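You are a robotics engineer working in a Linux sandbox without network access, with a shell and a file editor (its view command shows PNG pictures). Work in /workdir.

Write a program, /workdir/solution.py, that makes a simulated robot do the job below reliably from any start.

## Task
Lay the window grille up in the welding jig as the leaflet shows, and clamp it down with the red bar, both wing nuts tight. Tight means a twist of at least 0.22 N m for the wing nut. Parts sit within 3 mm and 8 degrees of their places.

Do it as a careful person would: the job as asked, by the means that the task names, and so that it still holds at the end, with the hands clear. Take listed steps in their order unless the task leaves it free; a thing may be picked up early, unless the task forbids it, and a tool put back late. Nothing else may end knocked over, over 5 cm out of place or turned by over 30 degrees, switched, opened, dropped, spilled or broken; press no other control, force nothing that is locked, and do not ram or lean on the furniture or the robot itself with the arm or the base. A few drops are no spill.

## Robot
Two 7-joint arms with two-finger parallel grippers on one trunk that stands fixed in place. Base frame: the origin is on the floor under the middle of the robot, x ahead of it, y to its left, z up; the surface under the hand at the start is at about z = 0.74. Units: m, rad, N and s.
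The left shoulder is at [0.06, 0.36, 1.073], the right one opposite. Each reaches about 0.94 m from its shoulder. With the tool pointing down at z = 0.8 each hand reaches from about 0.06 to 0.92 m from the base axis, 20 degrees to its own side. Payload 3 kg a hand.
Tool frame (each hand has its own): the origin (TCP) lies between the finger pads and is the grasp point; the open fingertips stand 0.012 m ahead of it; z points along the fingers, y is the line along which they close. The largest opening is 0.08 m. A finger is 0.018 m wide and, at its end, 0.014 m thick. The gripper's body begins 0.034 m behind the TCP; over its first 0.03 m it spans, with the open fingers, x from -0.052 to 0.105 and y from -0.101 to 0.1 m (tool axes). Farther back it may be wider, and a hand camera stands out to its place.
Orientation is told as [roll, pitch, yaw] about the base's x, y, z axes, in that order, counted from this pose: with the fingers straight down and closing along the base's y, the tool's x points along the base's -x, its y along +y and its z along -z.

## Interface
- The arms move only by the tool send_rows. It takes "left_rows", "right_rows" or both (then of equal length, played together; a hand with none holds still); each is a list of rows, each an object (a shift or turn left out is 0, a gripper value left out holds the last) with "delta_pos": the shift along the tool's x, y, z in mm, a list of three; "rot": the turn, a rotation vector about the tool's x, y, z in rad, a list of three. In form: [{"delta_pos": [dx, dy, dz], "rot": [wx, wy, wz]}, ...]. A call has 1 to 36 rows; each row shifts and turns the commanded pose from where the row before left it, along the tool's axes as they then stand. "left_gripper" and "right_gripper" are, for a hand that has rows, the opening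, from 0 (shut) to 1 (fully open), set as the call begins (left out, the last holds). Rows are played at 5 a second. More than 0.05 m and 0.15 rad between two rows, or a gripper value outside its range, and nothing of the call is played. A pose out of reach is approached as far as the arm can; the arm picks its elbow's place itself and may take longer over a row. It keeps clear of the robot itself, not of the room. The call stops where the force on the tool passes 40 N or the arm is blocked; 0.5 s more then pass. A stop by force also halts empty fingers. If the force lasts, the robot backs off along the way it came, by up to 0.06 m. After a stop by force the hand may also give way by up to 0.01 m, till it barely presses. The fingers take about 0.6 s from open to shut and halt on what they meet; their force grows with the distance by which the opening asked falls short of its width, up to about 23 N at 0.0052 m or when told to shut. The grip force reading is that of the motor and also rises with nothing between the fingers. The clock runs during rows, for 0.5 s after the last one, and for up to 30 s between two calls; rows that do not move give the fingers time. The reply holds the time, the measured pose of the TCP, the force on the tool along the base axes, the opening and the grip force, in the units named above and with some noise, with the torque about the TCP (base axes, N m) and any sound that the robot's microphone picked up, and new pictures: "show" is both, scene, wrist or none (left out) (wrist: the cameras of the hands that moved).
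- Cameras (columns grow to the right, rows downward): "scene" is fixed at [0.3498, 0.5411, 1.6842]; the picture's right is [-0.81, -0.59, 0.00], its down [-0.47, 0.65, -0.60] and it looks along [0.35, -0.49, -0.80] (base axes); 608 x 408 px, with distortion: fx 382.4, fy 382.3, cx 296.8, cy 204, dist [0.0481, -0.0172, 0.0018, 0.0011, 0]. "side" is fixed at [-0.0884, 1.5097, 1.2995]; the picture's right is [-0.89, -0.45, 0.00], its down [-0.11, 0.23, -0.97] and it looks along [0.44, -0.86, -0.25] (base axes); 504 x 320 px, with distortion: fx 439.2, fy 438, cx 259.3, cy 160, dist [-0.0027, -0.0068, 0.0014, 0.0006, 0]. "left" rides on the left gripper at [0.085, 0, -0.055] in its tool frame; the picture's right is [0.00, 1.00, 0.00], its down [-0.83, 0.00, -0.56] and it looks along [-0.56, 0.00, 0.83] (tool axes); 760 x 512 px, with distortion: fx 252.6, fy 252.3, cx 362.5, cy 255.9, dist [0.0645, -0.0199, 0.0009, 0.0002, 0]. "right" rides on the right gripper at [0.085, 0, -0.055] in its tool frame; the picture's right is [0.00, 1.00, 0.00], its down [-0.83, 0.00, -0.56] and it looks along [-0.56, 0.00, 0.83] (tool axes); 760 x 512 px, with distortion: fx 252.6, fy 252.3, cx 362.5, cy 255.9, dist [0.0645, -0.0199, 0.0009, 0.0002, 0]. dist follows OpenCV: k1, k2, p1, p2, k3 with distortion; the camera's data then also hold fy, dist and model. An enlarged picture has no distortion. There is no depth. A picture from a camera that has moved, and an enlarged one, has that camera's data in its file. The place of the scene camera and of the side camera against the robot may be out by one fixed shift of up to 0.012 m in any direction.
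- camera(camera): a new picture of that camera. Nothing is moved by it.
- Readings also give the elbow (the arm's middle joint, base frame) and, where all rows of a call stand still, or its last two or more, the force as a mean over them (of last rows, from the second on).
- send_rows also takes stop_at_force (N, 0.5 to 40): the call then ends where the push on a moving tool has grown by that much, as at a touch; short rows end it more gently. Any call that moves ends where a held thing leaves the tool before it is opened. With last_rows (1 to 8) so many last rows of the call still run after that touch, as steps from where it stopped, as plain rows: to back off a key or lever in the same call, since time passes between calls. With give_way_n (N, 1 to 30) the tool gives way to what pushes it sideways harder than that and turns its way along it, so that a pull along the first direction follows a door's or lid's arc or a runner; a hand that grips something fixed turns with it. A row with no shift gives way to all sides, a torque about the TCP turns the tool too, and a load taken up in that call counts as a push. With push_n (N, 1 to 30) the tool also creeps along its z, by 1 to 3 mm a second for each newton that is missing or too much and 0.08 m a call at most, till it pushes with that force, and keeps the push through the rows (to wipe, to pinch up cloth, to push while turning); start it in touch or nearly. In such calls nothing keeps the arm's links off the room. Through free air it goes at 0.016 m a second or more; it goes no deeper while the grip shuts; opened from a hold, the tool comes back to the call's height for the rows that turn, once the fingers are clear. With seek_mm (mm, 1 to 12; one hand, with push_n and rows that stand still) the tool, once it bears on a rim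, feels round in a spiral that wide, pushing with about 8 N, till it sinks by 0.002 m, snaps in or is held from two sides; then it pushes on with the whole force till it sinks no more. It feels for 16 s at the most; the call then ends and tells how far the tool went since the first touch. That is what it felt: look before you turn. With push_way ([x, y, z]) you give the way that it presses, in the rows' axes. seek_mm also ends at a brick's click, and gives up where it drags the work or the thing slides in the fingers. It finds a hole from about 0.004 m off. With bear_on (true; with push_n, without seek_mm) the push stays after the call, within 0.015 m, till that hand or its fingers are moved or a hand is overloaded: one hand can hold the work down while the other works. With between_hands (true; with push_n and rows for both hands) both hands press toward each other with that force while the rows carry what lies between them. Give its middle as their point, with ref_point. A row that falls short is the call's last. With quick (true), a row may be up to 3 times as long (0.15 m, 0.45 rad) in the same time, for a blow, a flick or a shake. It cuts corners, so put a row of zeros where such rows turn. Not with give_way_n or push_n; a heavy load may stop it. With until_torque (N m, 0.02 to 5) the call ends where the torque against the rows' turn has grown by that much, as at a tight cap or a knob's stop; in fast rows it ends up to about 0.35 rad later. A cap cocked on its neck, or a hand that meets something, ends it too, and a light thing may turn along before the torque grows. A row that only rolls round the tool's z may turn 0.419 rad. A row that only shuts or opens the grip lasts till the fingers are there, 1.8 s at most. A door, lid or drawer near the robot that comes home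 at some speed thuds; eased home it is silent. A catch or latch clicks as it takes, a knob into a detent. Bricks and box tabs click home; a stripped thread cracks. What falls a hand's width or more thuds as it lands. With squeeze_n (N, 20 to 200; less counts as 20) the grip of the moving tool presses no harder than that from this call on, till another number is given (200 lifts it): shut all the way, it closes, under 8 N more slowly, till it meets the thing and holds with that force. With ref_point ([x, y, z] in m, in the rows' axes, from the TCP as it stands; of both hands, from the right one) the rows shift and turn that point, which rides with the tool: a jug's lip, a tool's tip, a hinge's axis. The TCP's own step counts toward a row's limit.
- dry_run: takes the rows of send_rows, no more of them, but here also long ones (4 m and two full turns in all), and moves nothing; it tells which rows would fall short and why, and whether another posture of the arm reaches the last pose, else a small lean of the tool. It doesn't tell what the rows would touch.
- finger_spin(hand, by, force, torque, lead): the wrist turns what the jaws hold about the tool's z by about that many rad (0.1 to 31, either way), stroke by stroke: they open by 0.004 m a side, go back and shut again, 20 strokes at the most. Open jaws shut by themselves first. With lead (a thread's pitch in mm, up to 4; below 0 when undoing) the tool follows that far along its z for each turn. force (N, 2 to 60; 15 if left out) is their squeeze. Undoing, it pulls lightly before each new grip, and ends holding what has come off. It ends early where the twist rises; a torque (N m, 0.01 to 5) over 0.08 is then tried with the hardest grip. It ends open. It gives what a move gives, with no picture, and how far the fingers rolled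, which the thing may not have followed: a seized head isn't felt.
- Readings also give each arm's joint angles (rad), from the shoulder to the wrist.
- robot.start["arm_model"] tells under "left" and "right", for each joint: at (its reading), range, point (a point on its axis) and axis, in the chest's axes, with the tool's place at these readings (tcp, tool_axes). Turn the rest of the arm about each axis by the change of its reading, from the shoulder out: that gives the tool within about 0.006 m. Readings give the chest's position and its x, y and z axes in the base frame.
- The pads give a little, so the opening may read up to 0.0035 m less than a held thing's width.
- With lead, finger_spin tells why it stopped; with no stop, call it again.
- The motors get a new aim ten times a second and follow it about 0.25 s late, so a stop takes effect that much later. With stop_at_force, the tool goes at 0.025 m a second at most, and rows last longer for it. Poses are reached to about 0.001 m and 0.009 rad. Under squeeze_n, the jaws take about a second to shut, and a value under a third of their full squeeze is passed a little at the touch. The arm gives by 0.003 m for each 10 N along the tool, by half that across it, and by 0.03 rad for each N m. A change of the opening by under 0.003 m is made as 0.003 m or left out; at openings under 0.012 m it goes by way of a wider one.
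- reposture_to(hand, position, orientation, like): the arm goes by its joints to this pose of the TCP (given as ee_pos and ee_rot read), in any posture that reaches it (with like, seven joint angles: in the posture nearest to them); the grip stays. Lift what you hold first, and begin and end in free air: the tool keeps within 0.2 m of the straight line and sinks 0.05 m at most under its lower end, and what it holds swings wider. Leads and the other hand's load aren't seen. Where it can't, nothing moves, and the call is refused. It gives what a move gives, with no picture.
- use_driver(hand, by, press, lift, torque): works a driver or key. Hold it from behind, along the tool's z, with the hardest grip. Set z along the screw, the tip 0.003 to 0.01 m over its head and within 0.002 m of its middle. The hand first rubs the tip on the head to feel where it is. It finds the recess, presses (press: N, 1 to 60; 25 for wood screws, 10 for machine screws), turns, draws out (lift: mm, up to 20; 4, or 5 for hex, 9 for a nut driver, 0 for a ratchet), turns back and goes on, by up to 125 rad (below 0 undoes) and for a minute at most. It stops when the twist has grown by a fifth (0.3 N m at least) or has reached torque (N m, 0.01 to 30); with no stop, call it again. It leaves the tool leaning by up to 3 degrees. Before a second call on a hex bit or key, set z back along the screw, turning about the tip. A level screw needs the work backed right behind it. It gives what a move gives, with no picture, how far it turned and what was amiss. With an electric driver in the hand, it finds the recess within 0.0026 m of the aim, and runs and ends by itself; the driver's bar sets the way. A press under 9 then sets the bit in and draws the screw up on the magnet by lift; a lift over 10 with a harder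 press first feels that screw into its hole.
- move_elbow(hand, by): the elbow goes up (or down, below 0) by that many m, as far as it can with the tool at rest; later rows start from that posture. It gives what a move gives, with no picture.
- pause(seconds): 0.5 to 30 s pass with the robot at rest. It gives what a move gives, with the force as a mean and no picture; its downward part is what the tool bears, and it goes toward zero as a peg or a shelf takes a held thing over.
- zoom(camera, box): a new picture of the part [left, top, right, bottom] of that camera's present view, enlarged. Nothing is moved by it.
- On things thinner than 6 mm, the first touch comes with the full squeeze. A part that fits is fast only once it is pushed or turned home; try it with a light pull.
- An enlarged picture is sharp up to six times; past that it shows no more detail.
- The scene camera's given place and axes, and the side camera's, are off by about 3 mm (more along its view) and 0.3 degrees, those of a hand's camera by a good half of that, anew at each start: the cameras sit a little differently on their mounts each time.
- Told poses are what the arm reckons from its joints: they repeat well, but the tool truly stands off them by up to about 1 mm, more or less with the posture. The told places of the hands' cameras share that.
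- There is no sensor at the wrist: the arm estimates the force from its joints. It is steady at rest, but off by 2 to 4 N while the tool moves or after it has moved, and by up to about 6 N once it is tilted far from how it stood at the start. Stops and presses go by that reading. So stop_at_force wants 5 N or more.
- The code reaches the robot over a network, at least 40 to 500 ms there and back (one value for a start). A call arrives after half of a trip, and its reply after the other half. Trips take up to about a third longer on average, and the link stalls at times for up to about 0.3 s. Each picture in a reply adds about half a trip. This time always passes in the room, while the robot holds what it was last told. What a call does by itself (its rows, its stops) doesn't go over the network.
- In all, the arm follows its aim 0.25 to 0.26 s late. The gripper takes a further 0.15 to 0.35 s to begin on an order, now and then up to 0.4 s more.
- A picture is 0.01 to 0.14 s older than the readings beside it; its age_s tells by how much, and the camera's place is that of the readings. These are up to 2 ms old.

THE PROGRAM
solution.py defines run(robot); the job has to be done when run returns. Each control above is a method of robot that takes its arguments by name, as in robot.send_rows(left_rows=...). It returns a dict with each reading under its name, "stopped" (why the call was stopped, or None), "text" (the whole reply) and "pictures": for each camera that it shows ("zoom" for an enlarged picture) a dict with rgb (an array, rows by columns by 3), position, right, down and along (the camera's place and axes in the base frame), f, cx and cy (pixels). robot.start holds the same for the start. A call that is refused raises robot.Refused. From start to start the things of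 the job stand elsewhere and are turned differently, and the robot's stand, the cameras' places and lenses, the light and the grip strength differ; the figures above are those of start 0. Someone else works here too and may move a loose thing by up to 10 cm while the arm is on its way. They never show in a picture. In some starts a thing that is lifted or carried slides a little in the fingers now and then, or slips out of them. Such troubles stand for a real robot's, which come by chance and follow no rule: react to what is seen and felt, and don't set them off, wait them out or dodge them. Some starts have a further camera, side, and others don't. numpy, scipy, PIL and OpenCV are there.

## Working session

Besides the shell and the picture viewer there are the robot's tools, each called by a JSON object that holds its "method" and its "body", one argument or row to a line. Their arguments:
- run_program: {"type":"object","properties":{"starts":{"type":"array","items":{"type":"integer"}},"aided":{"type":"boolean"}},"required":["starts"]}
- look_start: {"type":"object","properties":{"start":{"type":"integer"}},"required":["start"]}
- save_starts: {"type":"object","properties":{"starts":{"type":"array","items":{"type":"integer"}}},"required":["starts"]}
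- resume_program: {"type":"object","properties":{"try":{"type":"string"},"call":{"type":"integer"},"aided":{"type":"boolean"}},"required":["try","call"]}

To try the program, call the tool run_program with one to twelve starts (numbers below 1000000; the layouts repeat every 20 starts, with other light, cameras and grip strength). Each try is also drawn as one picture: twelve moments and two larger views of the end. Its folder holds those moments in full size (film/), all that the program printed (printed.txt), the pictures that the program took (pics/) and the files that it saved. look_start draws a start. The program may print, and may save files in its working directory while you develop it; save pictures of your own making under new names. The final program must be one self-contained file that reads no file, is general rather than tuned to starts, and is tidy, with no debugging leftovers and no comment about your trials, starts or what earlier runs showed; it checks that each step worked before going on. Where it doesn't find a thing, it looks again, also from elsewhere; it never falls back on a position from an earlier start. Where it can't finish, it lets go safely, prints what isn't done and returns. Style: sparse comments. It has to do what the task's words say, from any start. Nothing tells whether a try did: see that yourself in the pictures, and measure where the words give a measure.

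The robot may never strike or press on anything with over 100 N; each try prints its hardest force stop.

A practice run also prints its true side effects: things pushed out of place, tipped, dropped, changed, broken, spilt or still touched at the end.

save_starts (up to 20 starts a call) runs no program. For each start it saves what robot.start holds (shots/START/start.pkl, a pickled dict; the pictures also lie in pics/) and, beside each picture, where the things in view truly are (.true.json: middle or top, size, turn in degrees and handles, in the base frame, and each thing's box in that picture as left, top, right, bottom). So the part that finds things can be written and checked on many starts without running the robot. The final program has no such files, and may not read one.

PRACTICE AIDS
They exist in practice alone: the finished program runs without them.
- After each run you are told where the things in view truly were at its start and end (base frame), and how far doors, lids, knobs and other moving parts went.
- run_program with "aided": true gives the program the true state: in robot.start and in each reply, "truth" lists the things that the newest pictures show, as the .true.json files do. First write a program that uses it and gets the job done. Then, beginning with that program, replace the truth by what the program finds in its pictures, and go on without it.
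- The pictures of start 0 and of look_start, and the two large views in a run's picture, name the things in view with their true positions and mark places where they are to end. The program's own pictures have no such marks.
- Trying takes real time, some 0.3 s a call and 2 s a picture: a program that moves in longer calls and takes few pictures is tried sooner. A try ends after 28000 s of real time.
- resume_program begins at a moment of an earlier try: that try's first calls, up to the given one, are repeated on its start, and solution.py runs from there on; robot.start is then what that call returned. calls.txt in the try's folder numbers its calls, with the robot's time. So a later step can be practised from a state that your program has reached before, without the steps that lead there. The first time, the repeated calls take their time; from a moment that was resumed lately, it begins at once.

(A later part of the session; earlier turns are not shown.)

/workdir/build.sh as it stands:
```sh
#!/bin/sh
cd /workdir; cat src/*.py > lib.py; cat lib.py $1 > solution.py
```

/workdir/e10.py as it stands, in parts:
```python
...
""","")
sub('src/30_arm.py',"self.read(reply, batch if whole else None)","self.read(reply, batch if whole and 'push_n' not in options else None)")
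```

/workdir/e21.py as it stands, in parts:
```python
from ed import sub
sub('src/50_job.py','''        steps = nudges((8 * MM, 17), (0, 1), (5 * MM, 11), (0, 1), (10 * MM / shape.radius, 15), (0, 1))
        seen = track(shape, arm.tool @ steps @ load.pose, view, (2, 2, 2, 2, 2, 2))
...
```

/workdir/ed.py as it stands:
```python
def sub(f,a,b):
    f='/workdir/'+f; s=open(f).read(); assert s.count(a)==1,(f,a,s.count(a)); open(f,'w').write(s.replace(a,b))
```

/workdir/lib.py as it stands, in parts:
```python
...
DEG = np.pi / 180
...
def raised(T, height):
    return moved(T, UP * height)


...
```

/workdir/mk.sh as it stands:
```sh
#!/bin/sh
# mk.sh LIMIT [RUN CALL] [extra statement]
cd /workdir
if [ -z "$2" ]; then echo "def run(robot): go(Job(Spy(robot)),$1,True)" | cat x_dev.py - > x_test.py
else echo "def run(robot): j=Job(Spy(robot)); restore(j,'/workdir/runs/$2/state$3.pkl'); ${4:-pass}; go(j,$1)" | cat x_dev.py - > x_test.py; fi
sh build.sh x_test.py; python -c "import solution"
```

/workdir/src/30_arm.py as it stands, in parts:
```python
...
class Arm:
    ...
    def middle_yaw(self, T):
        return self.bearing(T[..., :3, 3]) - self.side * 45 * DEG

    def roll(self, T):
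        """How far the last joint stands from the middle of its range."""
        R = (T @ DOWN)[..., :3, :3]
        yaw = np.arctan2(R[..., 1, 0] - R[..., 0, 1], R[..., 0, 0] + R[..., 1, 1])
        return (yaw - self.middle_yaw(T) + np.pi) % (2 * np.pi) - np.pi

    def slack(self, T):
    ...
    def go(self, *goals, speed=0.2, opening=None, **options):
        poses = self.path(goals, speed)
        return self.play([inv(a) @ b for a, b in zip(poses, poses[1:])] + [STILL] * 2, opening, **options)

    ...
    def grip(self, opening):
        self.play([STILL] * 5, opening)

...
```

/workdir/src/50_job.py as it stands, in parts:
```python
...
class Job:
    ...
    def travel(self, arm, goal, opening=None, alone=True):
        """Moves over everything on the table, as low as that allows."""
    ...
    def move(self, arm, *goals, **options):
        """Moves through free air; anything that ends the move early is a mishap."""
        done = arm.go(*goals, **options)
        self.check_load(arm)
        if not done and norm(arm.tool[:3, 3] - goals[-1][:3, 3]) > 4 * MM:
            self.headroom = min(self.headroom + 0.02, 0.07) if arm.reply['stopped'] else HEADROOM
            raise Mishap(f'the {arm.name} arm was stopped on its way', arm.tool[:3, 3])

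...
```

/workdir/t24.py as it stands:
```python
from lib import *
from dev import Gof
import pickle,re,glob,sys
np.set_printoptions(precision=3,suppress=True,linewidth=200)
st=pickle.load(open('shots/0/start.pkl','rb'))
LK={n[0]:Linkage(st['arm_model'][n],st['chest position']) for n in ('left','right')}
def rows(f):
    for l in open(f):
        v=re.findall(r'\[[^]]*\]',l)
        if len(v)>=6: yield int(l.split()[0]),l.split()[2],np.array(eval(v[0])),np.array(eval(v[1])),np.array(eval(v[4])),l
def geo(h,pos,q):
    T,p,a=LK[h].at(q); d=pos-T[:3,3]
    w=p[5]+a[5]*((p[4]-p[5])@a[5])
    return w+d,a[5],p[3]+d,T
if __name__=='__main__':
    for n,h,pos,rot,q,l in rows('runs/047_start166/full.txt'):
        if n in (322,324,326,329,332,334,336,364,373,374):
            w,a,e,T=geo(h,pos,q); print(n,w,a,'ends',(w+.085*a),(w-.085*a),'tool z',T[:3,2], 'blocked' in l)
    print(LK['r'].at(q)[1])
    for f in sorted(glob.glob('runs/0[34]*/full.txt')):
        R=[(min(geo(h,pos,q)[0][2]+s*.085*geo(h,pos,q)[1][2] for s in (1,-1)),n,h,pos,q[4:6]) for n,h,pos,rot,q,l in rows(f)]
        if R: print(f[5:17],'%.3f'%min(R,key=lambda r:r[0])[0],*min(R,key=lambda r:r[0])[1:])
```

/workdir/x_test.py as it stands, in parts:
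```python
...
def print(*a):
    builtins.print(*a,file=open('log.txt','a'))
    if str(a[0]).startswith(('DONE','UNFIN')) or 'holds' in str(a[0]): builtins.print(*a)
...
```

```bash
cd /workdir && rm -rf bak/src048 && cp -r src bak/src048 && sh mk.sh 40
```

```text
(no output)
```

{"method": "run_program", "body": {
  "starts": [186,189,196,161,162,167]
}}

```text
start 186: the program ran to its end; ended at 1688 s after 575 calls; force stops 0; side effects: none; picture: runs/048_start186/film.png
truly, at the start (base frame, m): long rail middle [0.775, 0.351, 0.756], turned -90.0 degrees; long rail middle [0.775, 0.387, 0.756], turned -90.0 degrees; plain bar middle [0.775, 0.279, 0.756], turned -90.0 degrees; plain bar middle [0.775, 0.315, 0.756], turned -90.0 degrees; twisted bar middle [0.775, 0.207, 0.756], turned -90.0 degrees; twisted bar middle [0.775, 0.243, 0.756], turned -90.0 degrees; iron scroll middle [0.873, -0.185, 0.756], turned -90.0 degrees; iron scroll middle [0.901, -0.273, 0.756], turned 66.0 degrees; iron scroll middle [0.87, -0.415, 0.754], turned 174.0 degrees; iron scroll middle [0.744, -0.182, 0.756], turned 180.0 degrees; iron ring middle [0.773, -0.271, 0.756], turned -90.0 degrees; iron ring middle [0.74, -0.415, 0.753], turned 167.0 degrees; brass diamond middle [0.547, -0.401, 0.746], turned 30.0 degrees; brass spear tip middle [0.479, -0.284, 0.746], turned -57.0 degrees; brass spear tip middle [0.603, -0.261, 0.751], turned -8.0 degrees; clamp bar middle [0.775, 0.427, 0.754], turned -90.0 degrees
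truly, at the end (base frame, m): long rail middle [0.847, 0.025, 0.762], turned -180.0 degrees; long rail middle [0.666, 0.025, 0.762], turned -180.0 degrees; plain bar middle [0.756, 0.129, 0.762], turned -90.0 degrees; plain bar middle [0.756, -0.079, 0.762], turned 90.0 degrees; twisted bar middle [0.757, -0.01, 0.762], turned -90.0 degrees; twisted bar middle [0.757, 0.06, 0.762], turned -90.0 degrees; iron scroll middle [0.715, -0.045, 0.762], turned 90.0 degrees; iron scroll middle [0.799, 0.095, 0.762], turned -90.0 degrees; iron scroll middle [0.715, 0.095, 0.762], turned -90.0 degrees; iron scroll middle [0.799, -0.044, 0.762], turned 90.0 degrees; iron ring middle [0.813, 0.026, 0.762], turned -159.0 degrees; iron ring middle [0.7, 0.025, 0.762], turned 145.0 degrees; brass diamond middle [0.756, 0.025, 0.762], turned 0.0 degrees; brass spear tip middle [0.874, -0.01, 0.762], turned -90.0 degrees; brass spear tip middle [0.873, 0.06, 0.762], turned -90.0 degrees; clamp bar middle [0.757, 0.026, 0.772], turned -180.0 degrees
the right wing nut holds 0.69 N m
the left wing nut holds 0.74 N m
DONE 575 mishaps 6 elbow 0.128 cpu 91

start 189: the program ran to its end; ended at 1406 s after 512 calls; force stops 0; side effects: none; picture: runs/048_start189/film.png
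truly, at the start (base frame, m): long rail middle [0.746, 0.294, 0.756], turned 95.0 degrees; long rail middle [0.775, 0.337, 0.756], turned -90.0 degrees; plain bar middle [0.775, 0.229, 0.756], turned -90.0 degrees; plain bar middle [0.8, 0.419, 0.746], turned -90.0 degrees; twisted bar middle [0.775, 0.157, 0.756], turned -90.0 degrees; twisted bar middle [0.775, 0.193, 0.756], turned -90.0 degrees; iron scroll middle [0.873, -0.235, 0.756], turned -90.0 degrees; iron scroll middle [0.912, -0.342, 0.756], turned 128.0 degrees; iron scroll middle [0.907, -0.463, 0.754], turned 4.0 degrees; iron scroll middle [0.759, -0.235, 0.756], turned -90.0 degrees; iron ring middle [0.773, -0.321, 0.756], turned -90.0 degrees; iron ring middle [0.806, -0.444, 0.756], turned 15.0 degrees; brass diamond middle [0.551, -0.152, 0.746], turned -112.0 degrees; brass spear tip middle [0.606, -0.376, 0.751], turned -16.0 degrees; brass spear tip middle [0.569, -0.238, 0.746], turned 114.0 degrees; clamp bar middle [0.775, 0.377, 0.754], turned -90.0 degrees
truly, at the end (base frame, m): long rail middle [0.665, -0.025, 0.762], turned 0.0 degrees; long rail middle [0.846, -0.026, 0.762], turned 180.0 degrees; plain bar middle [0.756, -0.129, 0.762], turned 90.0 degrees; plain bar middle [0.756, 0.079, 0.762], turned -90.0 degrees; twisted bar middle [0.756, 0.01, 0.762], turned -90.0 degrees; twisted bar middle [0.756, -0.06, 0.762], turned 90.0 degrees; iron scroll middle [0.714, -0.094, 0.762], turned 89.0 degrees; iron scroll middle [0.799, 0.044, 0.762], turned -90.0 degrees; iron scroll middle [0.714, 0.044, 0.762], turned -90.0 degrees; iron scroll middle [0.798, -0.094, 0.762], turned 90.0 degrees; iron ring middle [0.7, -0.024, 0.762], turned -131.0 degrees; iron ring middle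 [0.812, -0.025, 0.762], turned -26.0 degrees; brass diamond middle [0.756, -0.025, 0.762], turned -90.0 degrees; brass spear tip middle [0.874, 0.01, 0.762], turned -90.0 degrees; brass spear tip middle [0.874, -0.06, 0.762], turned -90.0 degrees; clamp bar middle [0.756, -0.025, 0.772], turned -180.0 degrees
the right wing nut holds 0.64 N m
the left wing nut holds 0.75 N m
DONE 512 mishaps 1 elbow 0.178 cpu 87

start 196: the program ran to its end; ended at 1629 s after 601 calls; force stops 0; side effects: none; picture: runs/048_start196/film.png
truly, at the start (base frame, m): long rail middle [0.775, 0.351, 0.756], turned -90.0 degrees; long rail middle [0.775, 0.387, 0.756], turned -90.0 degrees; plain bar middle [0.775, 0.279, 0.756], turned -90.0 degrees; plain bar middle [0.867, 0.313, 0.756], turned 93.0 degrees; twisted bar middle [0.775, 0.207, 0.756], turned -90.0 degrees; twisted bar middle [0.775, 0.243, 0.756], turned -90.0 degrees; iron scroll middle [0.873, -0.185, 0.756], turned -90.0 degrees; iron scroll middle [0.925, -0.271, 0.756], turned -96.0 degrees; iron scroll middle [0.895, -0.382, 0.756], turned 134.0 degrees; iron scroll middle [0.759, -0.185, 0.756], turned -90.0 degrees; iron ring middle [0.773, -0.271, 0.756], turned -90.0 degrees; iron ring middle [0.773, -0.357, 0.756], turned -90.0 degrees; brass diamond middle [0.486, -0.257, 0.746], turned -122.0 degrees; brass spear tip middle [0.692, -0.284, 0.756], turned -52.0 degrees; brass spear tip middle [0.608, -0.174, 0.752], turned -22.0 degrees; clamp bar middle [0.775, 0.427, 0.754], turned -90.0 degrees
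truly, at the end (base frame, m): long rail middle [0.666, 0.025, 0.762], turned -180.0 degrees; long rail middle [0.848, 0.025, 0.762], turned -180.0 degrees; plain bar middle [0.758, -0.079, 0.762], turned -90.0 degrees; plain bar middle [0.757, 0.129, 0.762], turned -90.0 degrees; twisted bar middle [0.758, -0.01, 0.762], turned -90.0 degrees; twisted bar middle [0.757, 0.06, 0.762], turned -90.0 degrees; iron scroll middle [0.716, -0.044, 0.762], turned 89.0 degrees; iron scroll middle [0.715, 0.094, 0.762], turned -90.0 degrees; iron scroll middle [0.8, 0.095, 0.762], turned -90.0 degrees; iron scroll middle [0.8, -0.044, 0.762], turned 91.0 degrees; iron ring middle [0.701, 0.025, 0.762], turned -125.0 degrees; iron ring middle [0.813, 0.025, 0.762], turned -143.0 degrees; brass diamond middle [0.757, 0.025, 0.762], turned -180.0 degrees; brass spear tip middle [0.875, -0.009, 0.762], turned -90.0 degrees; brass spear tip middle [0.875, 0.06, 0.762], turned -90.0 degrees; clamp bar middle [0.758, 0.025, 0.772], turned -180.0 degrees
the right wing nut holds 0.44 N m
the left wing nut holds 0.67 N m
DONE 601 mishaps 5 elbow 0.146 cpu 93

start 161: the program ran to its end; ended at 1199 s after 438 calls; force stops 0; side effects: none; picture: runs/048_start161/film.png
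truly, at the start (base frame, m): long rail middle [0.675, 0.401, 0.756], turned -90.0 degrees; long rail middle [0.675, 0.437, 0.756], turned -90.0 degrees; plain bar middle [0.675, 0.329, 0.756], turned -90.0 degrees; plain bar middle [0.675, 0.365, 0.756], turned -90.0 degrees; twisted bar middle [0.675, 0.257, 0.756], turned -90.0 degrees; twisted bar middle [0.675, 0.293, 0.756], turned -90.0 degrees; iron scroll middle [0.773, -0.135, 0.756], turned -90.0 degrees; iron scroll middle [0.773, -0.221, 0.756], turned -90.0 degrees; iron scroll middle [0.754, -0.331, 0.756], turned -163.0 degrees; iron scroll middle [0.659, -0.135, 0.756], turned -90.0 degrees; iron ring middle [0.673, -0.221, 0.756], turned -90.0 degrees; iron ring middle [0.673, -0.307, 0.756], turned -90.0 degrees; brass diamond middle [0.527, -0.12, 0.756], turned 11.0 degrees; brass spear tip middle [0.568, -0.328, 0.756], turned -112.0 degrees; brass spear tip middle [0.421, -0.255, 0.746], turned -20.0 degrees; clamp bar middle [0.675, 0.477, 0.754], turned -90.0 degrees
truly, at the end (base frame, m): long rail middle [0.747, 0.075, 0.762], turned 180.0 degrees; long rail middle [0.566, 0.075, 0.762], turned 180.0 degrees; plain bar middle [0.656, 0.179, 0.762], turned -90.0 degrees; plain bar middle [0.657, -0.029, 0.762], turned -90.0 degrees; twisted bar middle [0.657, 0.11, 0.762], turned -90.0 degrees; twisted bar middle [0.657, 0.04, 0.762], turned -90.0 degrees; iron scroll middle [0.698, 0.144, 0.762], turned -90.0 degrees; iron scroll middle [0.699, 0.006, 0.762], turned 90.0 degrees; iron scroll middle [0.615, 0.005, 0.762], turned 90.0 degrees; iron scroll middle [0.614, 0.144, 0.762], turned -90.0 degrees; iron ring middle [0.6, 0.075, 0.762], turned -124.0 degrees; iron ring middle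 [0.713, 0.075, 0.762], turned -125.0 degrees; brass diamond middle [0.656, 0.075, 0.762], turned 90.0 degrees; brass spear tip middle [0.774, 0.04, 0.762], turned -90.0 degrees; brass spear tip middle [0.773, 0.109, 0.762], turned -90.0 degrees; clamp bar middle [0.657, 0.075, 0.772], turned 180.0 degrees
UNFINISHED 438 Mishap('the left arm was stopped on its way') ^^^^^
  File "solution.py", line 2256, in g
    r=f(self,*a,**k); t=after(self,r,*a,**k)
  File "solution.py", line 2017, in turn_nut
    arm, nut = self.take_hub(place, way)
               ~~~~~~~~~~~~~^^^^^^^^^^^^
  File "solution.py", line 2256, in g
    r=f(self,*a,**k); t=after(self,r,*a,**k)
  File "solution.py", line 2007, in take_hub
    self.move(arm, raised(start, 0.03))
    ~~~~~~~~~^^^^^^^^^^^^^^^^^^^^^^^^^^
  File "solution.py", line 1646, in move
    raise Mishap(f'the {arm.name} arm was stopped on its way', arm.tool[:3, 3])
<run_path>.Mishap: the left arm was stopped on its way

start 162: the program ran to its end; ended at 1445 s after 468 calls; force stops 0; side effects: none; picture: runs/048_start162/film.png
truly, at the start (base frame, m): long rail middle [0.674, 0.431, 0.746], turned -89.0 degrees; long rail middle [0.687, 0.318, 0.756], turned -89.0 degrees; plain bar middle [0.725, 0.229, 0.756], turned -90.0 degrees; plain bar middle [0.725, 0.265, 0.756], turned -90.0 degrees; twisted bar middle [0.725, 0.157, 0.756], turned -90.0 degrees; twisted bar middle [0.725, 0.193, 0.756], turned -90.0 degrees; iron scroll middle [0.823, -0.235, 0.756], turned -90.0 degrees; iron scroll middle [0.889, -0.33, 0.755], turned 29.0 degrees; iron scroll middle [0.811, -0.442, 0.756], turned 15.0 degrees; iron scroll middle [0.709, -0.235, 0.756], turned -90.0 degrees; iron ring middle [0.703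, -0.329, 0.756], turned 85.0 degrees; iron ring middle [0.723, -0.407, 0.756], turned -90.0 degrees; brass diamond middle [0.529, -0.153, 0.746], turned -16.0 degrees; brass spear tip middle [0.483, -0.353, 0.746], turned -150.0 degrees; brass spear tip middle [0.44, -0.156, 0.746], turned -19.0 degrees; clamp bar middle [0.725, 0.377, 0.754], turned -90.0 degrees
truly, at the end (base frame, m): long rail middle [0.616, -0.024, 0.762], turned -180.0 degrees; long rail middle [0.797, -0.025, 0.762], turned -180.0 degrees; plain bar middle [0.706, 0.079, 0.762], turned 90.0 degrees; plain bar middle [0.707, -0.129, 0.762], turned -90.0 degrees; twisted bar middle [0.707, 0.01, 0.762], turned -90.0 degrees; twisted bar middle [0.707, -0.06, 0.762], turned -90.0 degrees; iron scroll middle [0.749, 0.044, 0.762], turned -90.0 degrees; iron scroll middle [0.664, 0.045, 0.762], turned -90.0 degrees; iron scroll middle [0.749, -0.094, 0.762], turned 90.0 degrees; iron scroll middle [0.665, -0.094, 0.762], turned 90.0 degrees; iron ring middle [0.65, -0.025, 0.762], turned 49.0 degrees; iron ring middle [0.763, -0.024, 0.762], turned -138.0 degrees; brass diamond middle [0.707, -0.025, 0.762], turned 0.0 degrees; brass spear tip middle [0.824, -0.059, 0.762], turned -90.0 degrees; brass spear tip middle [0.823, 0.01, 0.762], turned -90.0 degrees; clamp bar middle [0.707, -0.024, 0.772], turned 180.0 degrees
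the right wing nut holds 0.60 N m
the left wing nut holds 0.56 N m
DONE 468 mishaps 3 elbow 0.214 cpu 92

start 167: the program ran to its end; ended at 1309 s after 489 calls; force stops 0; side effects: none; picture: runs/048_start167/film.png
truly, at the start (base frame, m): long rail middle [0.725, 0.301, 0.756], turned -90.0 degrees; long rail middle [0.725, 0.337, 0.756], turned -90.0 degrees; plain bar middle [0.725, 0.229, 0.756], turned -90.0 degrees; plain bar middle [0.725, 0.265, 0.756], turned -90.0 degrees; twisted bar middle [0.725, 0.157, 0.756], turned -90.0 degrees; twisted bar middle [0.725, 0.193, 0.756], turned -90.0 degrees; iron scroll middle [0.823, -0.235, 0.756], turned -90.0 degrees; iron scroll middle [0.894, -0.343, 0.754], turned -65.0 degrees; iron scroll middle [0.891, -0.466, 0.753], turned -4.0 degrees; iron scroll middle [0.709, -0.235, 0.756], turned -90.0 degrees; iron ring middle [0.723, -0.321, 0.756], turned -90.0 degrees; iron ring middle [0.723, -0.407, 0.756], turned -90.0 degrees; brass diamond middle [0.609, -0.235, 0.756], turned -90.0 degrees; brass spear tip middle [0.447, -0.254, 0.746], turned 111.0 degrees; brass spear tip middle [0.601, -0.406, 0.756], turned -24.0 degrees; clamp bar middle [0.646, 0.423, 0.744], turned 91.0 degrees
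truly, at the end (base frame, m): long rail middle [0.797, -0.025, 0.762], turned 180.0 degrees; long rail middle [0.615, -0.025, 0.762], turned -180.0 degrees; plain bar middle [0.706, 0.079, 0.762], turned -90.0 degrees; plain bar middle [0.706, -0.129, 0.762], turned -90.0 degrees; twisted bar middle [0.707, 0.01, 0.762], turned -90.0 degrees; twisted bar middle [0.706, -0.06, 0.762], turned -90.0 degrees; iron scroll middle [0.664, -0.094, 0.762], turned 90.0 degrees; iron scroll middle [0.748, 0.045, 0.762], turned -90.0 degrees; iron scroll middle [0.663, 0.045, 0.762], turned -91.0 degrees; iron scroll middle [0.748, -0.094, 0.762], turned 90.0 degrees; iron ring middle [0.649, -0.024, 0.762], turned -122.0 degrees; iron ring middle [0.763, -0.025, 0.762], turned -118.0 degrees; brass diamond middle [0.706, -0.025, 0.762], turned -91.0 degrees; brass spear tip middle [0.823, 0.01, 0.762], turned -90.0 degrees; brass spear tip middle [0.824, -0.059, 0.762], turned -91.0 degrees; clamp bar middle [0.706, -0.024, 0.772], turned 0.0 degrees
the right wing nut holds 0.44 N m
the left wing nut holds 0.88 N m
DONE 489 mishaps 1 elbow 0.197 cpu 75
```

```bash
cd /workdir && export OMP_NUM_THREADS=1; grep -c blocked runs/048*/log.txt; sed -n '/== 17/,$p' runs/048_start161/log.txt | cut -c1-220 | head -60; awk '$1>=408' runs/048_start161/full.txt | cut -c1-300 | awk '{$2="";print}' | sed 's/; the comm.*//'
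```

```text
runs/048_start161/log.txt:0
runs/048_start162/log.txt:0
runs/048_start167/log.txt:0
runs/048_start186/log.txt:0
runs/048_start189/log.txt:0
runs/048_start196/log.txt:0
#384 == 17 wing nut cpu67 mem428
  #384 pick r c19.9 at[ 495.3 -244.1  748. ] t123 g0/0/40 o52 tcp5 p57 roll73 sl129 to [439.7  -4.8]
  #386 again 0.97 [ 1.1 -0.2  2. ][ 0.7 -1.1  1.5] 
  #389 grip 39.1
  #396 observe wi80/t90
  #396 pick l c2.5 at[436.3  -1.7 746.5] t90 g0/0/40 o52 tcp11 p80 roll25 sl237 to [439.7  -4.8]
  #399 again 0.97 [-0.8  1.   0.1][-0.5 -0.3 -0.4] 
  #402 grip 37.7
  #410 observe wi82
  #410 pick l c0.0 at[436.7  -9.8 743.4] t0 g0/0/40 o52 tcp13 p0 roll0 sl186 to [657.3 205.1]
  #413 again 0.95 [-0.9  1.4  0.7][ 0.  -0.  -0.4] 
  #416 grip 39.1
  #419 track 0.99 [-0.4 -0.1  0.4][ 0.3 -0.   0.1]
  #419 track 0.99 [-0.4 -0.1  0.4][ 0.3 -0.   0.1]
  #421 track 0.97 [-0.  0.  0.][ 0.1 -0.   0. ]
  #421 track 0.97 [-0.  0.  0.][ 0.1 -0.   0. ]
    #423 ! ['stopped in row 7 (left hand): touch']
  #423 lower True [-0.9 -0.5  1.8][ 0.1 -0.2 -0.1] F[1.6, 0.0, 1.9] w39.1 partz 34.3
  #428 track 0.95 [-0.1 -0.1 -3.1][ 0.  -0.  28.4]
  #429 track 0.95 [-0.1 -0.1 -3.2][ 0.  -0.  28.5]
    #430 ! ['left hand out of reach, approached as far as the arm can: row 4 (row 4: joint 7 at its end (1 is at the shoulder); short by 0.001 ']
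#430 == tighten
  #431 track 0.96 [ 0.1 -0.1 -3. ][ 0.  -0.  28.5]
    #432 ! ['left hand out of reach, approached as far as the arm can: row 1 (row 1: joint 7 at its end (1 is at the shoulder); short by 0.001 ']
the left arm was stopped on its way; trying again
#432 == tighten
  #433 track 0.96 [ 0.1 -0.1 -3.1][ 0.  -0.  28.5]
    #434 ! ['left hand out of reach, approached as far as the arm can: row 1 (row 1: joint 7 at its end (1 is at the shoulder); short by 0.001 ']
the left arm was stopped on its way; trying again
#434 == tighten
  #435 track 0.96 [ 0.1 -0.1 -3.1][ 0.   0.  28.5]
    #436 ! ['left hand out of reach, approached as far as the arm can: row 1 (row 1: joint 7 at its end (1 is at the shoulder); short by 0.001 ']
the left arm was stopped on its way; trying again
#436 == tighten
  #437 track 0.97 [ 0.1 -0.1 -3.1][ 0.   0.  28.5]
    #438 ! ['left hand out of reach, approached as far as the arm can: row 1 (row 1: joint 7 at its end (1 is at the shoulder); short by 0.001 ']
UNFINISHED 438 Mishap('the left arm was stopped on its way') ^^^^^
  File "solution.py", line 2256, in g
    r=f(self,*a,**k); t=after(self,r,*a,**k)
  File "solution.py", line 2017, in turn_nut
    arm, nut = self.take_hub(place, way)
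               ~~~~~~~~~~~~~^^^^^^^^^^^^
  File "solution.py", line 2256, in g
    r=f(self,*a,**k); t=after(self,r,*a,**k)
  File "solution.py", line 2007, in take_hub
    self.move(arm, raised(start, 0.03))
    ~~~~~~~~~^^^^^^^^^^^^^^^^^^^^^^^^^^
  File "solution.py", line 1646, in move
    raise Mishap(f'the {arm.name} arm was stopped on its way', arm.tool[:3, 3])
<run_path>.Mishap: the left arm was stopped on its way

408  l 1020.8 [0.4802, 0.5149, 0.9562] [0.0, 0.0, -0.002] [0.0, -0.3, 1.3] [0.03, -0.01, -0.16] 0.0477 [0.419, -0.168, -0.78, 2.536, -0.178, 0.735, -0.225] [0.088, 0.411, 1.3939] None
409  r 1024.4 [0.4852, 0.0392, 0.8989] [0.0, 0.33, 0.749] [1.5, 0.3, 1.3] [-0.04, 0.13, -0.36] 0.0799 [0.471, 0.517, 0.319, 1.789, -0.157, 1.196, 0.11] [0.248, -0.2349, 1.309] None
411  r 1028.6 [0.4772, -0.3635, 0.9547] [0.0, 0.002, -0.004] [1.6, -0.5, -0.8] [0.17, 0.22, -0.26] 0.0799 [0.037, -0.204, -0.047, 2.635, -0.014, 0.714, 0.005] [0.0769, -0.3631, 1.3991] None
412  l 1033.4 [0.4367, -0.0099, 0.793] [0.0, 0.0, -2.138] [0.3, -0.1, 2.0] [0.09, 0.05, 0.05] 0.0517 [0.949, 0.463, -0.154, 2.279, 0.173, 0.41, -1.485] [0.1947, 0.1932, 1.32] None
414  l 1035.4 [0.4356, -0.0086, 0.7749] [0.0, 0.0, -2.145] [1.3, 0.5, 1.3] [0.21, 0.23, 0.02] 0.0517 [0.935, 0.504, -0.136, 2.272, 0.18, 0.374, -1.497] [0.2019, 0.1862, 1.3099] None
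415  l 1037.4 [0.4359, -0.0081, 0.7589] [0.0, 0.0, -2.145] [0.1, 1.1, 1.7] [0.0, 0.06, 0.09] 0.0517 [0.922, 0.548, -0.12, 2.26, 0.187, 0.342, -1.504] [0.21, 0.1791, 1.2999] None
416  l 1039.5 [0.4358, -0.0081, 0.759] [0.0, 0.0, -2.145] [0.1, 1.2, 1.8] [-0.01, 0.05, 0.08] 0.0391 [0.922, 0.548, -0.12, 2.26, 0.187, 0.342, -1.504] [0.21, 0.1791, 1.2999] None
417  l 1041.1 [0.4356, -0.0081, 0.7719] [0.0, 0.0, -2.145] [0.2, -0.7, -0.1] [0.29, 0.2, -0.07] 0.0391 [0.927, 0.511, -0.129, 2.272, 0.176, 0.367, -1.496] [0.2038, 0.1859, 1.3081] None
418  l 1046.3 [0.6567, 0.2057, 0.8192] [0.0, 0.002, -0.002] [0.6, -0.3, -0.4] [0.13, 0.17, -0.1] 0.0391 [0.833, 0.688, -0.6, 1.929, 0.585, 0.707, -0.12] [0.265, 0.2041, 1.274] None
420  l 1048.0 [0.6577, 0.2065, 0.8139] [-0.007, -0.003, -0.002] [0.6, 0.0, 2.2] [0.11, 0.1, 0.03] 0.0391 [0.82, 0.696, -0.586, 1.927, 0.599, 0.691, -0.134] [0.2679, 0.2039, 1.2711] None
422  l 1049.6 [0.6576, 0.2064, 0.8104] [-0.007, -0.003, -0.002] [0.6, -0.9, 2.3] [0.09, 0.18, -0.01] 0.0391 [0.817, 0.702, -0.581, 1.925, 0.602, 0.688, -0.136] [0.2689, 0.204, 1.27] None
423  l 1051.6 [0.6569, 0.2051, 0.8022] [-0.005, -0.004, -0.009] [1.6, 0.0, 1.9] [0.06, 0.39, 0.01] 0.0391 [0.808, 0.717, -0.567, 1.92, 0.609, 0.675, -0.145] [0.2721, 0.2032, 1.265] stopped in row 7 (left hand): the force on the tool changed by as much as was asked
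424  l 1118.2 [0.6566, 0.2048, 0.7997] [-0.005, -0.014, -2.8] [0.9, -0.6, 1.2] [0.2, 0.09, 0.02] 0.0603 [-0.19, 0.686, 0.452, 1.918, -0.466, 0.658, -2.246] [0.3201, 0.3732, 1.2709] None 18.5
425  l 1186.1 [0.6562, 0.2057, 0.7982] [0.007, -0.005, 2.075] [0.9, -0.7, 1.6] [0.03, 0.11, -0.09] 0.0603 [-0.457, 0.819, 0.745, 1.892, -0.794, 0.768, -3.464] [0.3289, 0.43, 1.245] None 17.104
426  l 1187.9 [0.6562, 0.2057, 0.7982] [0.007, -0.005, 2.075] [1.0, -0.7, 1.6] [0.04, 0.11, -0.13] 0.0545 [-0.457, 0.819, 0.745, 1.892, -0.794, 0.768, -3.464] [0.3289, 0.43, 1.245] None
427  l 1190.3 [0.6567, 0.2063, 0.8376] [0.007, -0.005, 2.075] [0.5, -0.2, 0.6] [0.27, 0.11, -0.15] 0.0545 [-0.503, 0.747, 0.806, 1.913, -0.737, 0.819, -3.498] [0.3141, 0.4311, 1.2659] None
430  l 1193.2 [0.6569, 0.2064, 0.8346] [0.012, 0.007, 1.663] [0.5, 0.6, 0.3] [0.14, 0.18, -0.08] 0.0545 [-0.873, 1.532, 1.48, 1.848, -1.545, 1.475, -3.649] [0.3261, 0.55, 1.0781] None
432  l 1194.5 [0.6568, 0.2062, 0.8345] [0.012, 0.005, 1.663] [0.4, 0.7, 0.3] [0.15, 0.19, -0.09] 0.0545 [-0.873, 1.532, 1.48, 1.848, -1.545, 1.475, -3.649] [0.326, 0.5489, 1.0781] None
434  l 1195.9 [0.6568, 0.2062, 0.8345] [0.012, 0.005, 1.663] [0.6, 0.7, 0.4] [0.15, 0.19, -0.07] 0.0545 [-0.873, 1.532, 1.48, 1.848, -1.545, 1.475, -3.649] [0.326, 0.5489, 1.0781] None
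436  l 1197.2 [0.6568, 0.2062, 0.8345] [0.012, 0.005, 1.663] [0.5, 0.7, 0.4] [0.16, 0.19, -0.06] 0.0545 [-0.873, 1.532, 1.48, 1.848, -1.545, 1.475, -3.649] [0.326, 0.5489, 1.0781] None
438  l 1198.5 [0.6568, 0.2062, 0.8345] [0.012, 0.005, 1.663] [0.3, 0.7, 0.3] [0.16, 0.16, -0.05] 0.0545 [-0.873, 1.532, 1.48, 1.848, -1.545, 1.475, -3.649] [0.326, 0.5489, 1.0781] None
```

```bash
cd /workdir && export OMP_NUM_THREADS=1; cat > t27.py <<'E'
from t24 import *
print(LK['l'].limits[6],LK['r'].limits[6])
for f in sorted(glob.glob('runs/04[4-9]*/full.txt')+glob.glob('runs/05*/full.txt')):
    out=[]; R=list(rows(f))
    for n,h,pos,rot,q,l in R:
        if 'finger_spin' in l:
            s=1 if h=='l' else -1; mid=np.arctan2(pos[1]-.36*s,pos[0]-.06)-s*np.pi/4; w=s*(q[6]-LK[h].limits[6].mean())
            r=(rot[2]-mid-w+np.pi)%(2*np.pi)-np.pi+w
            out.append(f'{h} {r/DEG:4.0f}/{w/DEG:4.0f} q3 {q[2]:4.1f}')
    print(f[5:17],' | '.join(out),'max|q3| %.2f'%max(abs(r[4][2]) for r in R))
E
python t27.py
```

```text
[-3.648  2.077] [-3.648  2.077]
044_start143 r -103/ -99 q3 -0.1 | r -164/-153 q3 -0.3 | l -109/ -90 q3  0.6 | l -168/-145 q3  0.7 max|q3| 0.74
044_start146  max|q3| 0.57
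044_start149  max|q3| 0.99
044_start150 r -109/-104 q3 -0.1 | r -169/-157 q3 -0.3 | l  -97/ -78 q3  0.5 | l -178/-150 q3  0.7 max|q3| 0.79
044_start152 r -104/-101 q3 -0.1 | r -165/-154 q3 -0.3 | l -109/ -91 q3  0.5 | l -169/-146 q3  0.7 max|q3| 0.73
044_start158 r -108/-100 q3 -0.2 | r -168/-156 q3 -0.3 | l  -99/ -80 q3  0.5 | l -169/-145 q3  0.7 max|q3| 0.74
045_start149 r -102/ -99 q3 -0.1 | r -163/-154 q3 -0.3 | l  -95/ -82 q3  0.5 | l -165/-148 q3  0.6 max|q3| 0.76
047_start166 r -106/-101 q3 -0.1 | r -157/-148 q3 -0.3 | l  -99/ -84 q3  0.5 | l -170/-151 q3  0.6 max|q3| 0.78
047_start176 r -105/-101 q3 -0.1 | r -156/-148 q3 -0.3 | l  -99/ -83 q3  0.5 | l -169/-150 q3  0.7 max|q3| 0.79
048_start161 r  -98/ -92 q3 -0.1 | r -168/-157 q3 -0.3 | l -101/ -84 q3  0.5 | l -182/-153 q3  0.7 max|q3| 1.48
048_start162 r -102/ -94 q3 -0.2 | r -172/-158 q3 -0.4 | l -110/ -92 q3  0.5 | l -170/-146 q3  0.7 max|q3| 0.92
048_start167 r -104/ -97 q3 -0.2 | r -175/-162 q3 -0.4 | l -109/ -92 q3  0.5 | l -170/-148 q3  0.7 max|q3| 0.92
048_start186 r -106/-103 q3 -0.1 | r -156/-150 q3 -0.3 | l  -98/ -85 q3  0.4 | l -169/-150 q3  0.6 max|q3| 0.95
048_start189 r -102/ -97 q3 -0.1 | r -162/-152 q3 -0.3 | l -111/ -98 q3  0.5 | l -161/-144 q3  0.6 max|q3| 1.03
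048_start196 r -105/-102 q3 -0.1 | r -155/-148 q3 -0.2 | l  -99/ -85 q3  0.5 | l -170/-151 q3  0.7 max|q3| 0.81
```

```bash
cd /workdir && export OMP_NUM_THREADS=1; cat > e22.py <<'E'
from ed import sub
sub('src/30_arm.py','''        """How far the last joint stands from the middle of its range."""
''','''        """How far the last joint stands from the middle of its range; near half a turn, on its present side."""
''')
sub('src/30_arm.py','''        return (yaw - self.middle_yaw(T) + np.pi) % (2 * np.pi) - np.pi
''','''        lowest = self.side * (self.angles[6] - self.linkage.limits[6].mean()) / 7 - np.pi
        return (yaw - self.middle_yaw(T) - lowest) % (2 * np.pi) + lowest
''')
sub('src/50_job.py','''        self.move(arm, raised(start, 0.03))
        arm.go(start, speed=0.025, stop_at_force=10)
        arm.grip(0)
''','''        self.travel(arm, raised(start, 0.03))
        arm.go(start, speed=0.025, stop_at_force=10)
        arm.grip(0)
''')
E
python e22.py; grep -n "\.roll(" src/*.py | grep -v np.roll; ls runs/048_start161/state*.pkl | tail -6; sh mk.sh 40 048_start161 430
```

```text
src/30_arm.py:122:        first, last = -self.side * self.bearing(T[:3, 3]), self.linkage.limits[6].mean() + self.side * self.roll(T)
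src/30_arm.py:130:            a, b = (np.r_[T[:3, 3], lean_onto(-UP, T[:3, 2]), self.middle_yaw(T) + self.roll(T)]
src/40_plan.py:156:    slack, roll = arm.slack(T), np.abs(arm.roll(T)) / (150 * DEG)
src/40_plan.py:235:        bounds[(arm.roll(puts) < 50 * DEG) | (arm.slack(puts) < 15 * MM)] = np.inf
src/50_job.py:464:        start = max((T for T in grips if abs(arm.roll(T)) < 145 * DEG), key=lambda T: way * arm.roll(T))
src/50_job.py:476:            rows = min(round(min(way * arm.roll(arm.tool) + 140 * DEG, due) / step), 34)
runs/048_start161/state432.pkl
runs/048_start161/state434.pkl
runs/048_start161/state436.pkl
runs/048_start161/state438.pkl
runs/048_start161/state67.pkl
runs/048_start161/state85.pkl
```

{"method": "resume_program", "body": {
  "try": "048_start161",
  "call": 430
}}

```text
start 161: the program ran to its end; ended at 1359 s after 66 calls; force stops 0; side effects: none; picture: runs/049_start161/film.png
truly, at the start (base frame, m): long rail middle [0.675, 0.401, 0.756], turned -90.0 degrees; long rail middle [0.675, 0.437, 0.756], turned -90.0 degrees; plain bar middle [0.675, 0.329, 0.756], turned -90.0 degrees; plain bar middle [0.675, 0.365, 0.756], turned -90.0 degrees; twisted bar middle [0.675, 0.257, 0.756], turned -90.0 degrees; twisted bar middle [0.675, 0.293, 0.756], turned -90.0 degrees; iron scroll middle [0.773, -0.135, 0.756], turned -90.0 degrees; iron scroll middle [0.773, -0.221, 0.756], turned -90.0 degrees; iron scroll middle [0.754, -0.331, 0.756], turned -163.0 degrees; iron scroll middle [0.659, -0.135, 0.756], turned -90.0 degrees; iron ring middle [0.673, -0.221, 0.756], turned -90.0 degrees; iron ring middle [0.673, -0.307, 0.756], turned -90.0 degrees; brass diamond middle [0.527, -0.12, 0.756], turned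 11.0 degrees; brass spear tip middle [0.568, -0.328, 0.756], turned -112.0 degrees; brass spear tip middle [0.421, -0.255, 0.746], turned -20.0 degrees; clamp bar middle [0.675, 0.477, 0.754], turned -90.0 degrees
truly, at the end (base frame, m): long rail middle [0.746, 0.075, 0.762], turned 180.0 degrees; long rail middle [0.565, 0.075, 0.762], turned 180.0 degrees; plain bar middle [0.656, 0.179, 0.762], turned -90.0 degrees; plain bar middle [0.656, -0.029, 0.762], turned -90.0 degrees; twisted bar middle [0.656, 0.11, 0.762], turned -90.0 degrees; twisted bar middle [0.656, 0.04, 0.762], turned -90.0 degrees; iron scroll middle [0.698, 0.144, 0.762], turned -90.0 degrees; iron scroll middle [0.699, 0.006, 0.762], turned 90.0 degrees; iron scroll middle [0.614, 0.005, 0.762], turned 90.0 degrees; iron scroll middle [0.614, 0.144, 0.762], turned -90.0 degrees; iron ring middle [0.6, 0.075, 0.762], turned -124.0 degrees; iron ring middle [0.712, 0.075, 0.762], turned -125.0 degrees; brass diamond middle [0.656, 0.075, 0.762], turned 90.0 degrees; brass spear tip middle [0.774, 0.04, 0.762], turned -90.0 degrees; brass spear tip middle [0.773, 0.109, 0.762], turned -90.0 degrees; clamp bar middle [0.657, 0.075, 0.772], turned 180.0 degrees
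the right wing nut holds 0.43 N m
the left wing nut holds 0.82 N m
DONE 496 mishaps 0 elbow 0.167 cpu 6
```

```bash
cd /workdir && export OMP_NUM_THREADS=1; grep -v "track\|grip" runs/049_start161/log.txt | cut -c1-150; for s in 186 189 196 162 167; do echo == $s; grep -B3 "trying again" runs/048_start$s/log.txt | cut -c1-170; done
```

```text
#432 == tighten
  #435 reposture [ 0.5  0.5 -0.2  2.   0.2  0.7  1.8]
  #438 take_hub l 1.0 yaw 30 roll 60
    #439 ! ['stopped in row 33 (left hand): the torque grew by the amount asked']
  #441 turn_nut 2880 True
  #447 take_hub r 1.0 yaw -91 roll -13
  #454 take_hub r 1.0 yaw -29 roll 49
    #455 ! ['stopped in row 4 (right hand): the torque grew by the amount asked']
  #457 turn_nut 2880 True
  #461 take_hub r -1 yaw -38 roll -80
the right wing nut holds 0.43 N m
  #472 take_hub r 1.0 yaw -26 roll 53
    #473 ! ['stopped in row 9 (right hand): the torque grew by the amount asked']
  #475 turn_nut 360 True
  #481 take_hub l -1 yaw 56 roll -34
the left wing nut holds 0.82 N m
  #492 take_hub l 1.0 yaw 66 roll 96
    #493 ! ['stopped in row 4 (left hand): the torque grew by the amount asked']
  #495 turn_nut 360 True
DONE 496 mishaps 0 elbow 0.167 cpu 6
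== 186
  #69 track 0.91 [-1.1  1.5 -1.5][-0.7 -0.9  0.4]
  #69 track 0.69 [-0.2 -0.2 -3. ][ 0.3 -0.6  0.7]
  #69 inspect inf 0.64 [-1.   1.5  6. ][-38.8   0.3   0. ] 
the plain bar does not sit in its place; trying again
  #69 pick r c4.2 at[754.9 -77.1 766.5] t39 g18/90/12 o24 tcp5 p-0 roll24 sl185 to [538.6   5.2]
  #72 again 0.88 [ 1.4 -1.6 -3.5][-2.3 -0.3  0.2] 
  #75 grip 16.0
the plain bar is held by its edges; trying again
--
  #174 again 0.95 [-0.7  0.3  0.1][ 0.   0.  -0.2] 
  #177 grip 50.8
    #179 ! ['stopped in row 12 (right hand): the held thing left the tool']
the scroll slipped out of the fingers; trying again
--
  #286 again 0.91 [2.4 0.5 1.5][ 1.  -0.   1.5] 
  #289 grip 54.6
    #291 ! ['stopped in row 6 (right hand): the held thing left the tool']
the ring slipped out of the fingers; trying again
--
  #357 track 0.98 [ 0.  -0.  -0.1][-0.3  0.1 -0.1]
  #357 track 0.98 [ 0.  -0.  -0.1][-0.3  0.1 -0.1]
    #358 ! ['right hand out of reach, approached as far as the arm can: row 1 (row 1: the arm is stretched; short by 0.003 m and 0.0 rad)']
the right arm was stopped on its way; trying again
--
  #372 again 0.95 [-1.4  0.7  0.3][-0.  -0.  -0.1] 
  #375 grip 19.7
    #377 ! ['stopped in row 9 (right hand): the held thing left the tool']
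the spear tip slipped out of the fingers; trying again
== 189
  #107 shove c5.6 above True [-177.    0.    0.] 
  #107 pick l c1.3 at[627.7 420.4 744.8] t0 g-24/90/12 o20 tcp11 p15 roll0 sl20 to [756.5  78.1]
  #109 again 0.80 [ 0.1 -0.5 -0.1][ 0. -0. -0.] 
the plain bar needs another grip; trying again
== 196
#52 == 2 plain bar cpu21 mem419
  #52 pick l c1.7 at[866.7 314.6 755.5] t0 g-12/90/12 o24 tcp9 p-5 roll5 sl11 to [758.5 -76.9]
  #54 again 0.92 [-0.8 -0.4  0.2][ 0.  -0.   0.3] 
the plain bar needs another grip; trying again
--
  #73 track 0.41 [ 0.8  0.6 -0. ][0.  0.  0.5]
  #73 track 0.48 [-1.7  0.3 -3. ][25.2 -0.1 -0.4]
  #73 track 0.48 [-0.2 -1.7 -0. ][37.8 -3.2  0.7]
the plain bar is not seen in its place; trying again
--
  #258 track 0.68 [ 7.9  0.  -1.1][-0.2  0.2 -0. ]
  #260 track 0.69 [-2.   0.  -7.3][ 0.1 14.4  0.3]
  #260 track 0.64 [ 1.7 -0.2 -2. ][-0.9 -0.   0. ]
the ring has turned in the fingers; trying again
--
  #292 track 0.47 [-3.7  0.7 -0. ][0. 0. 0.]
  #292 track 0.48 [-1.6  1.4 -4.5][  6.8 -11.1   0.7]
  #292 track 0.52 [-1.9  0.2 -4.5][ 14.5 -11.    0.7]
the ring is not seen in its place; trying again
--
    #462 ! ['stopped in row 5 (right hand): touch']
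    #464 ! ['stopped in row 6 (right hand): touch']
  #464 lower False [-0.2 -0.1  5.2][-0.2 -0.2 -0.4] F[-0.6, -0.7, -0.1] w39.1 partz 37.7
the wing nut did not go over the stud; trying again
== 162
  #46 observe cl90 pl97 pl80 tw92 tw91 sc94 sc91 sc93 sc91/t14 ri97 ri90 di90 sp92 sp93 wi88 wi81
  #48 pick l c1.5 at[582.1 431.8 740.6] t14 g0/90/12 o24 tcp11 p-0 roll14 sl267 to [488.6  53.4]
  #50 again 0.94 [-10.   -4.2   5.2][-19.8  -0.9  -0.2] 
the long rail needs another grip; trying again
  #50 pick l c1.3 at[572.  427.6 745.8] t5 g-18/90/12 o24 tcp11 p10 roll0 sl113 to [615.7 -26.5]
  #52 again 0.91 [6.8 0.2 1.5][3.2 0.9 0. ] 
the long rail needs another grip; trying again
--
#87 == 3 plain bar cpu46 mem419
  #87 pick l c0.6 at[723.4 228.  754.1] t0 g-18/90/12 o24 tcp9 p10 roll0 sl78 to [706.1  77.1]
  #89 again 0.77 [-0.8 -0.3 -0.1][ 0.  0. -0.] 
the plain bar is not where it was; trying again
== 167
  #190 again 0.94 [ 1.1 -1.5 -1.3][-0.9 -0.1 -1.3] 
  #193 grip 9.6
    #195 ! ['stopped in row 3 (right hand): the held thing left the tool']
the scroll slipped out of the fingers; trying again
```

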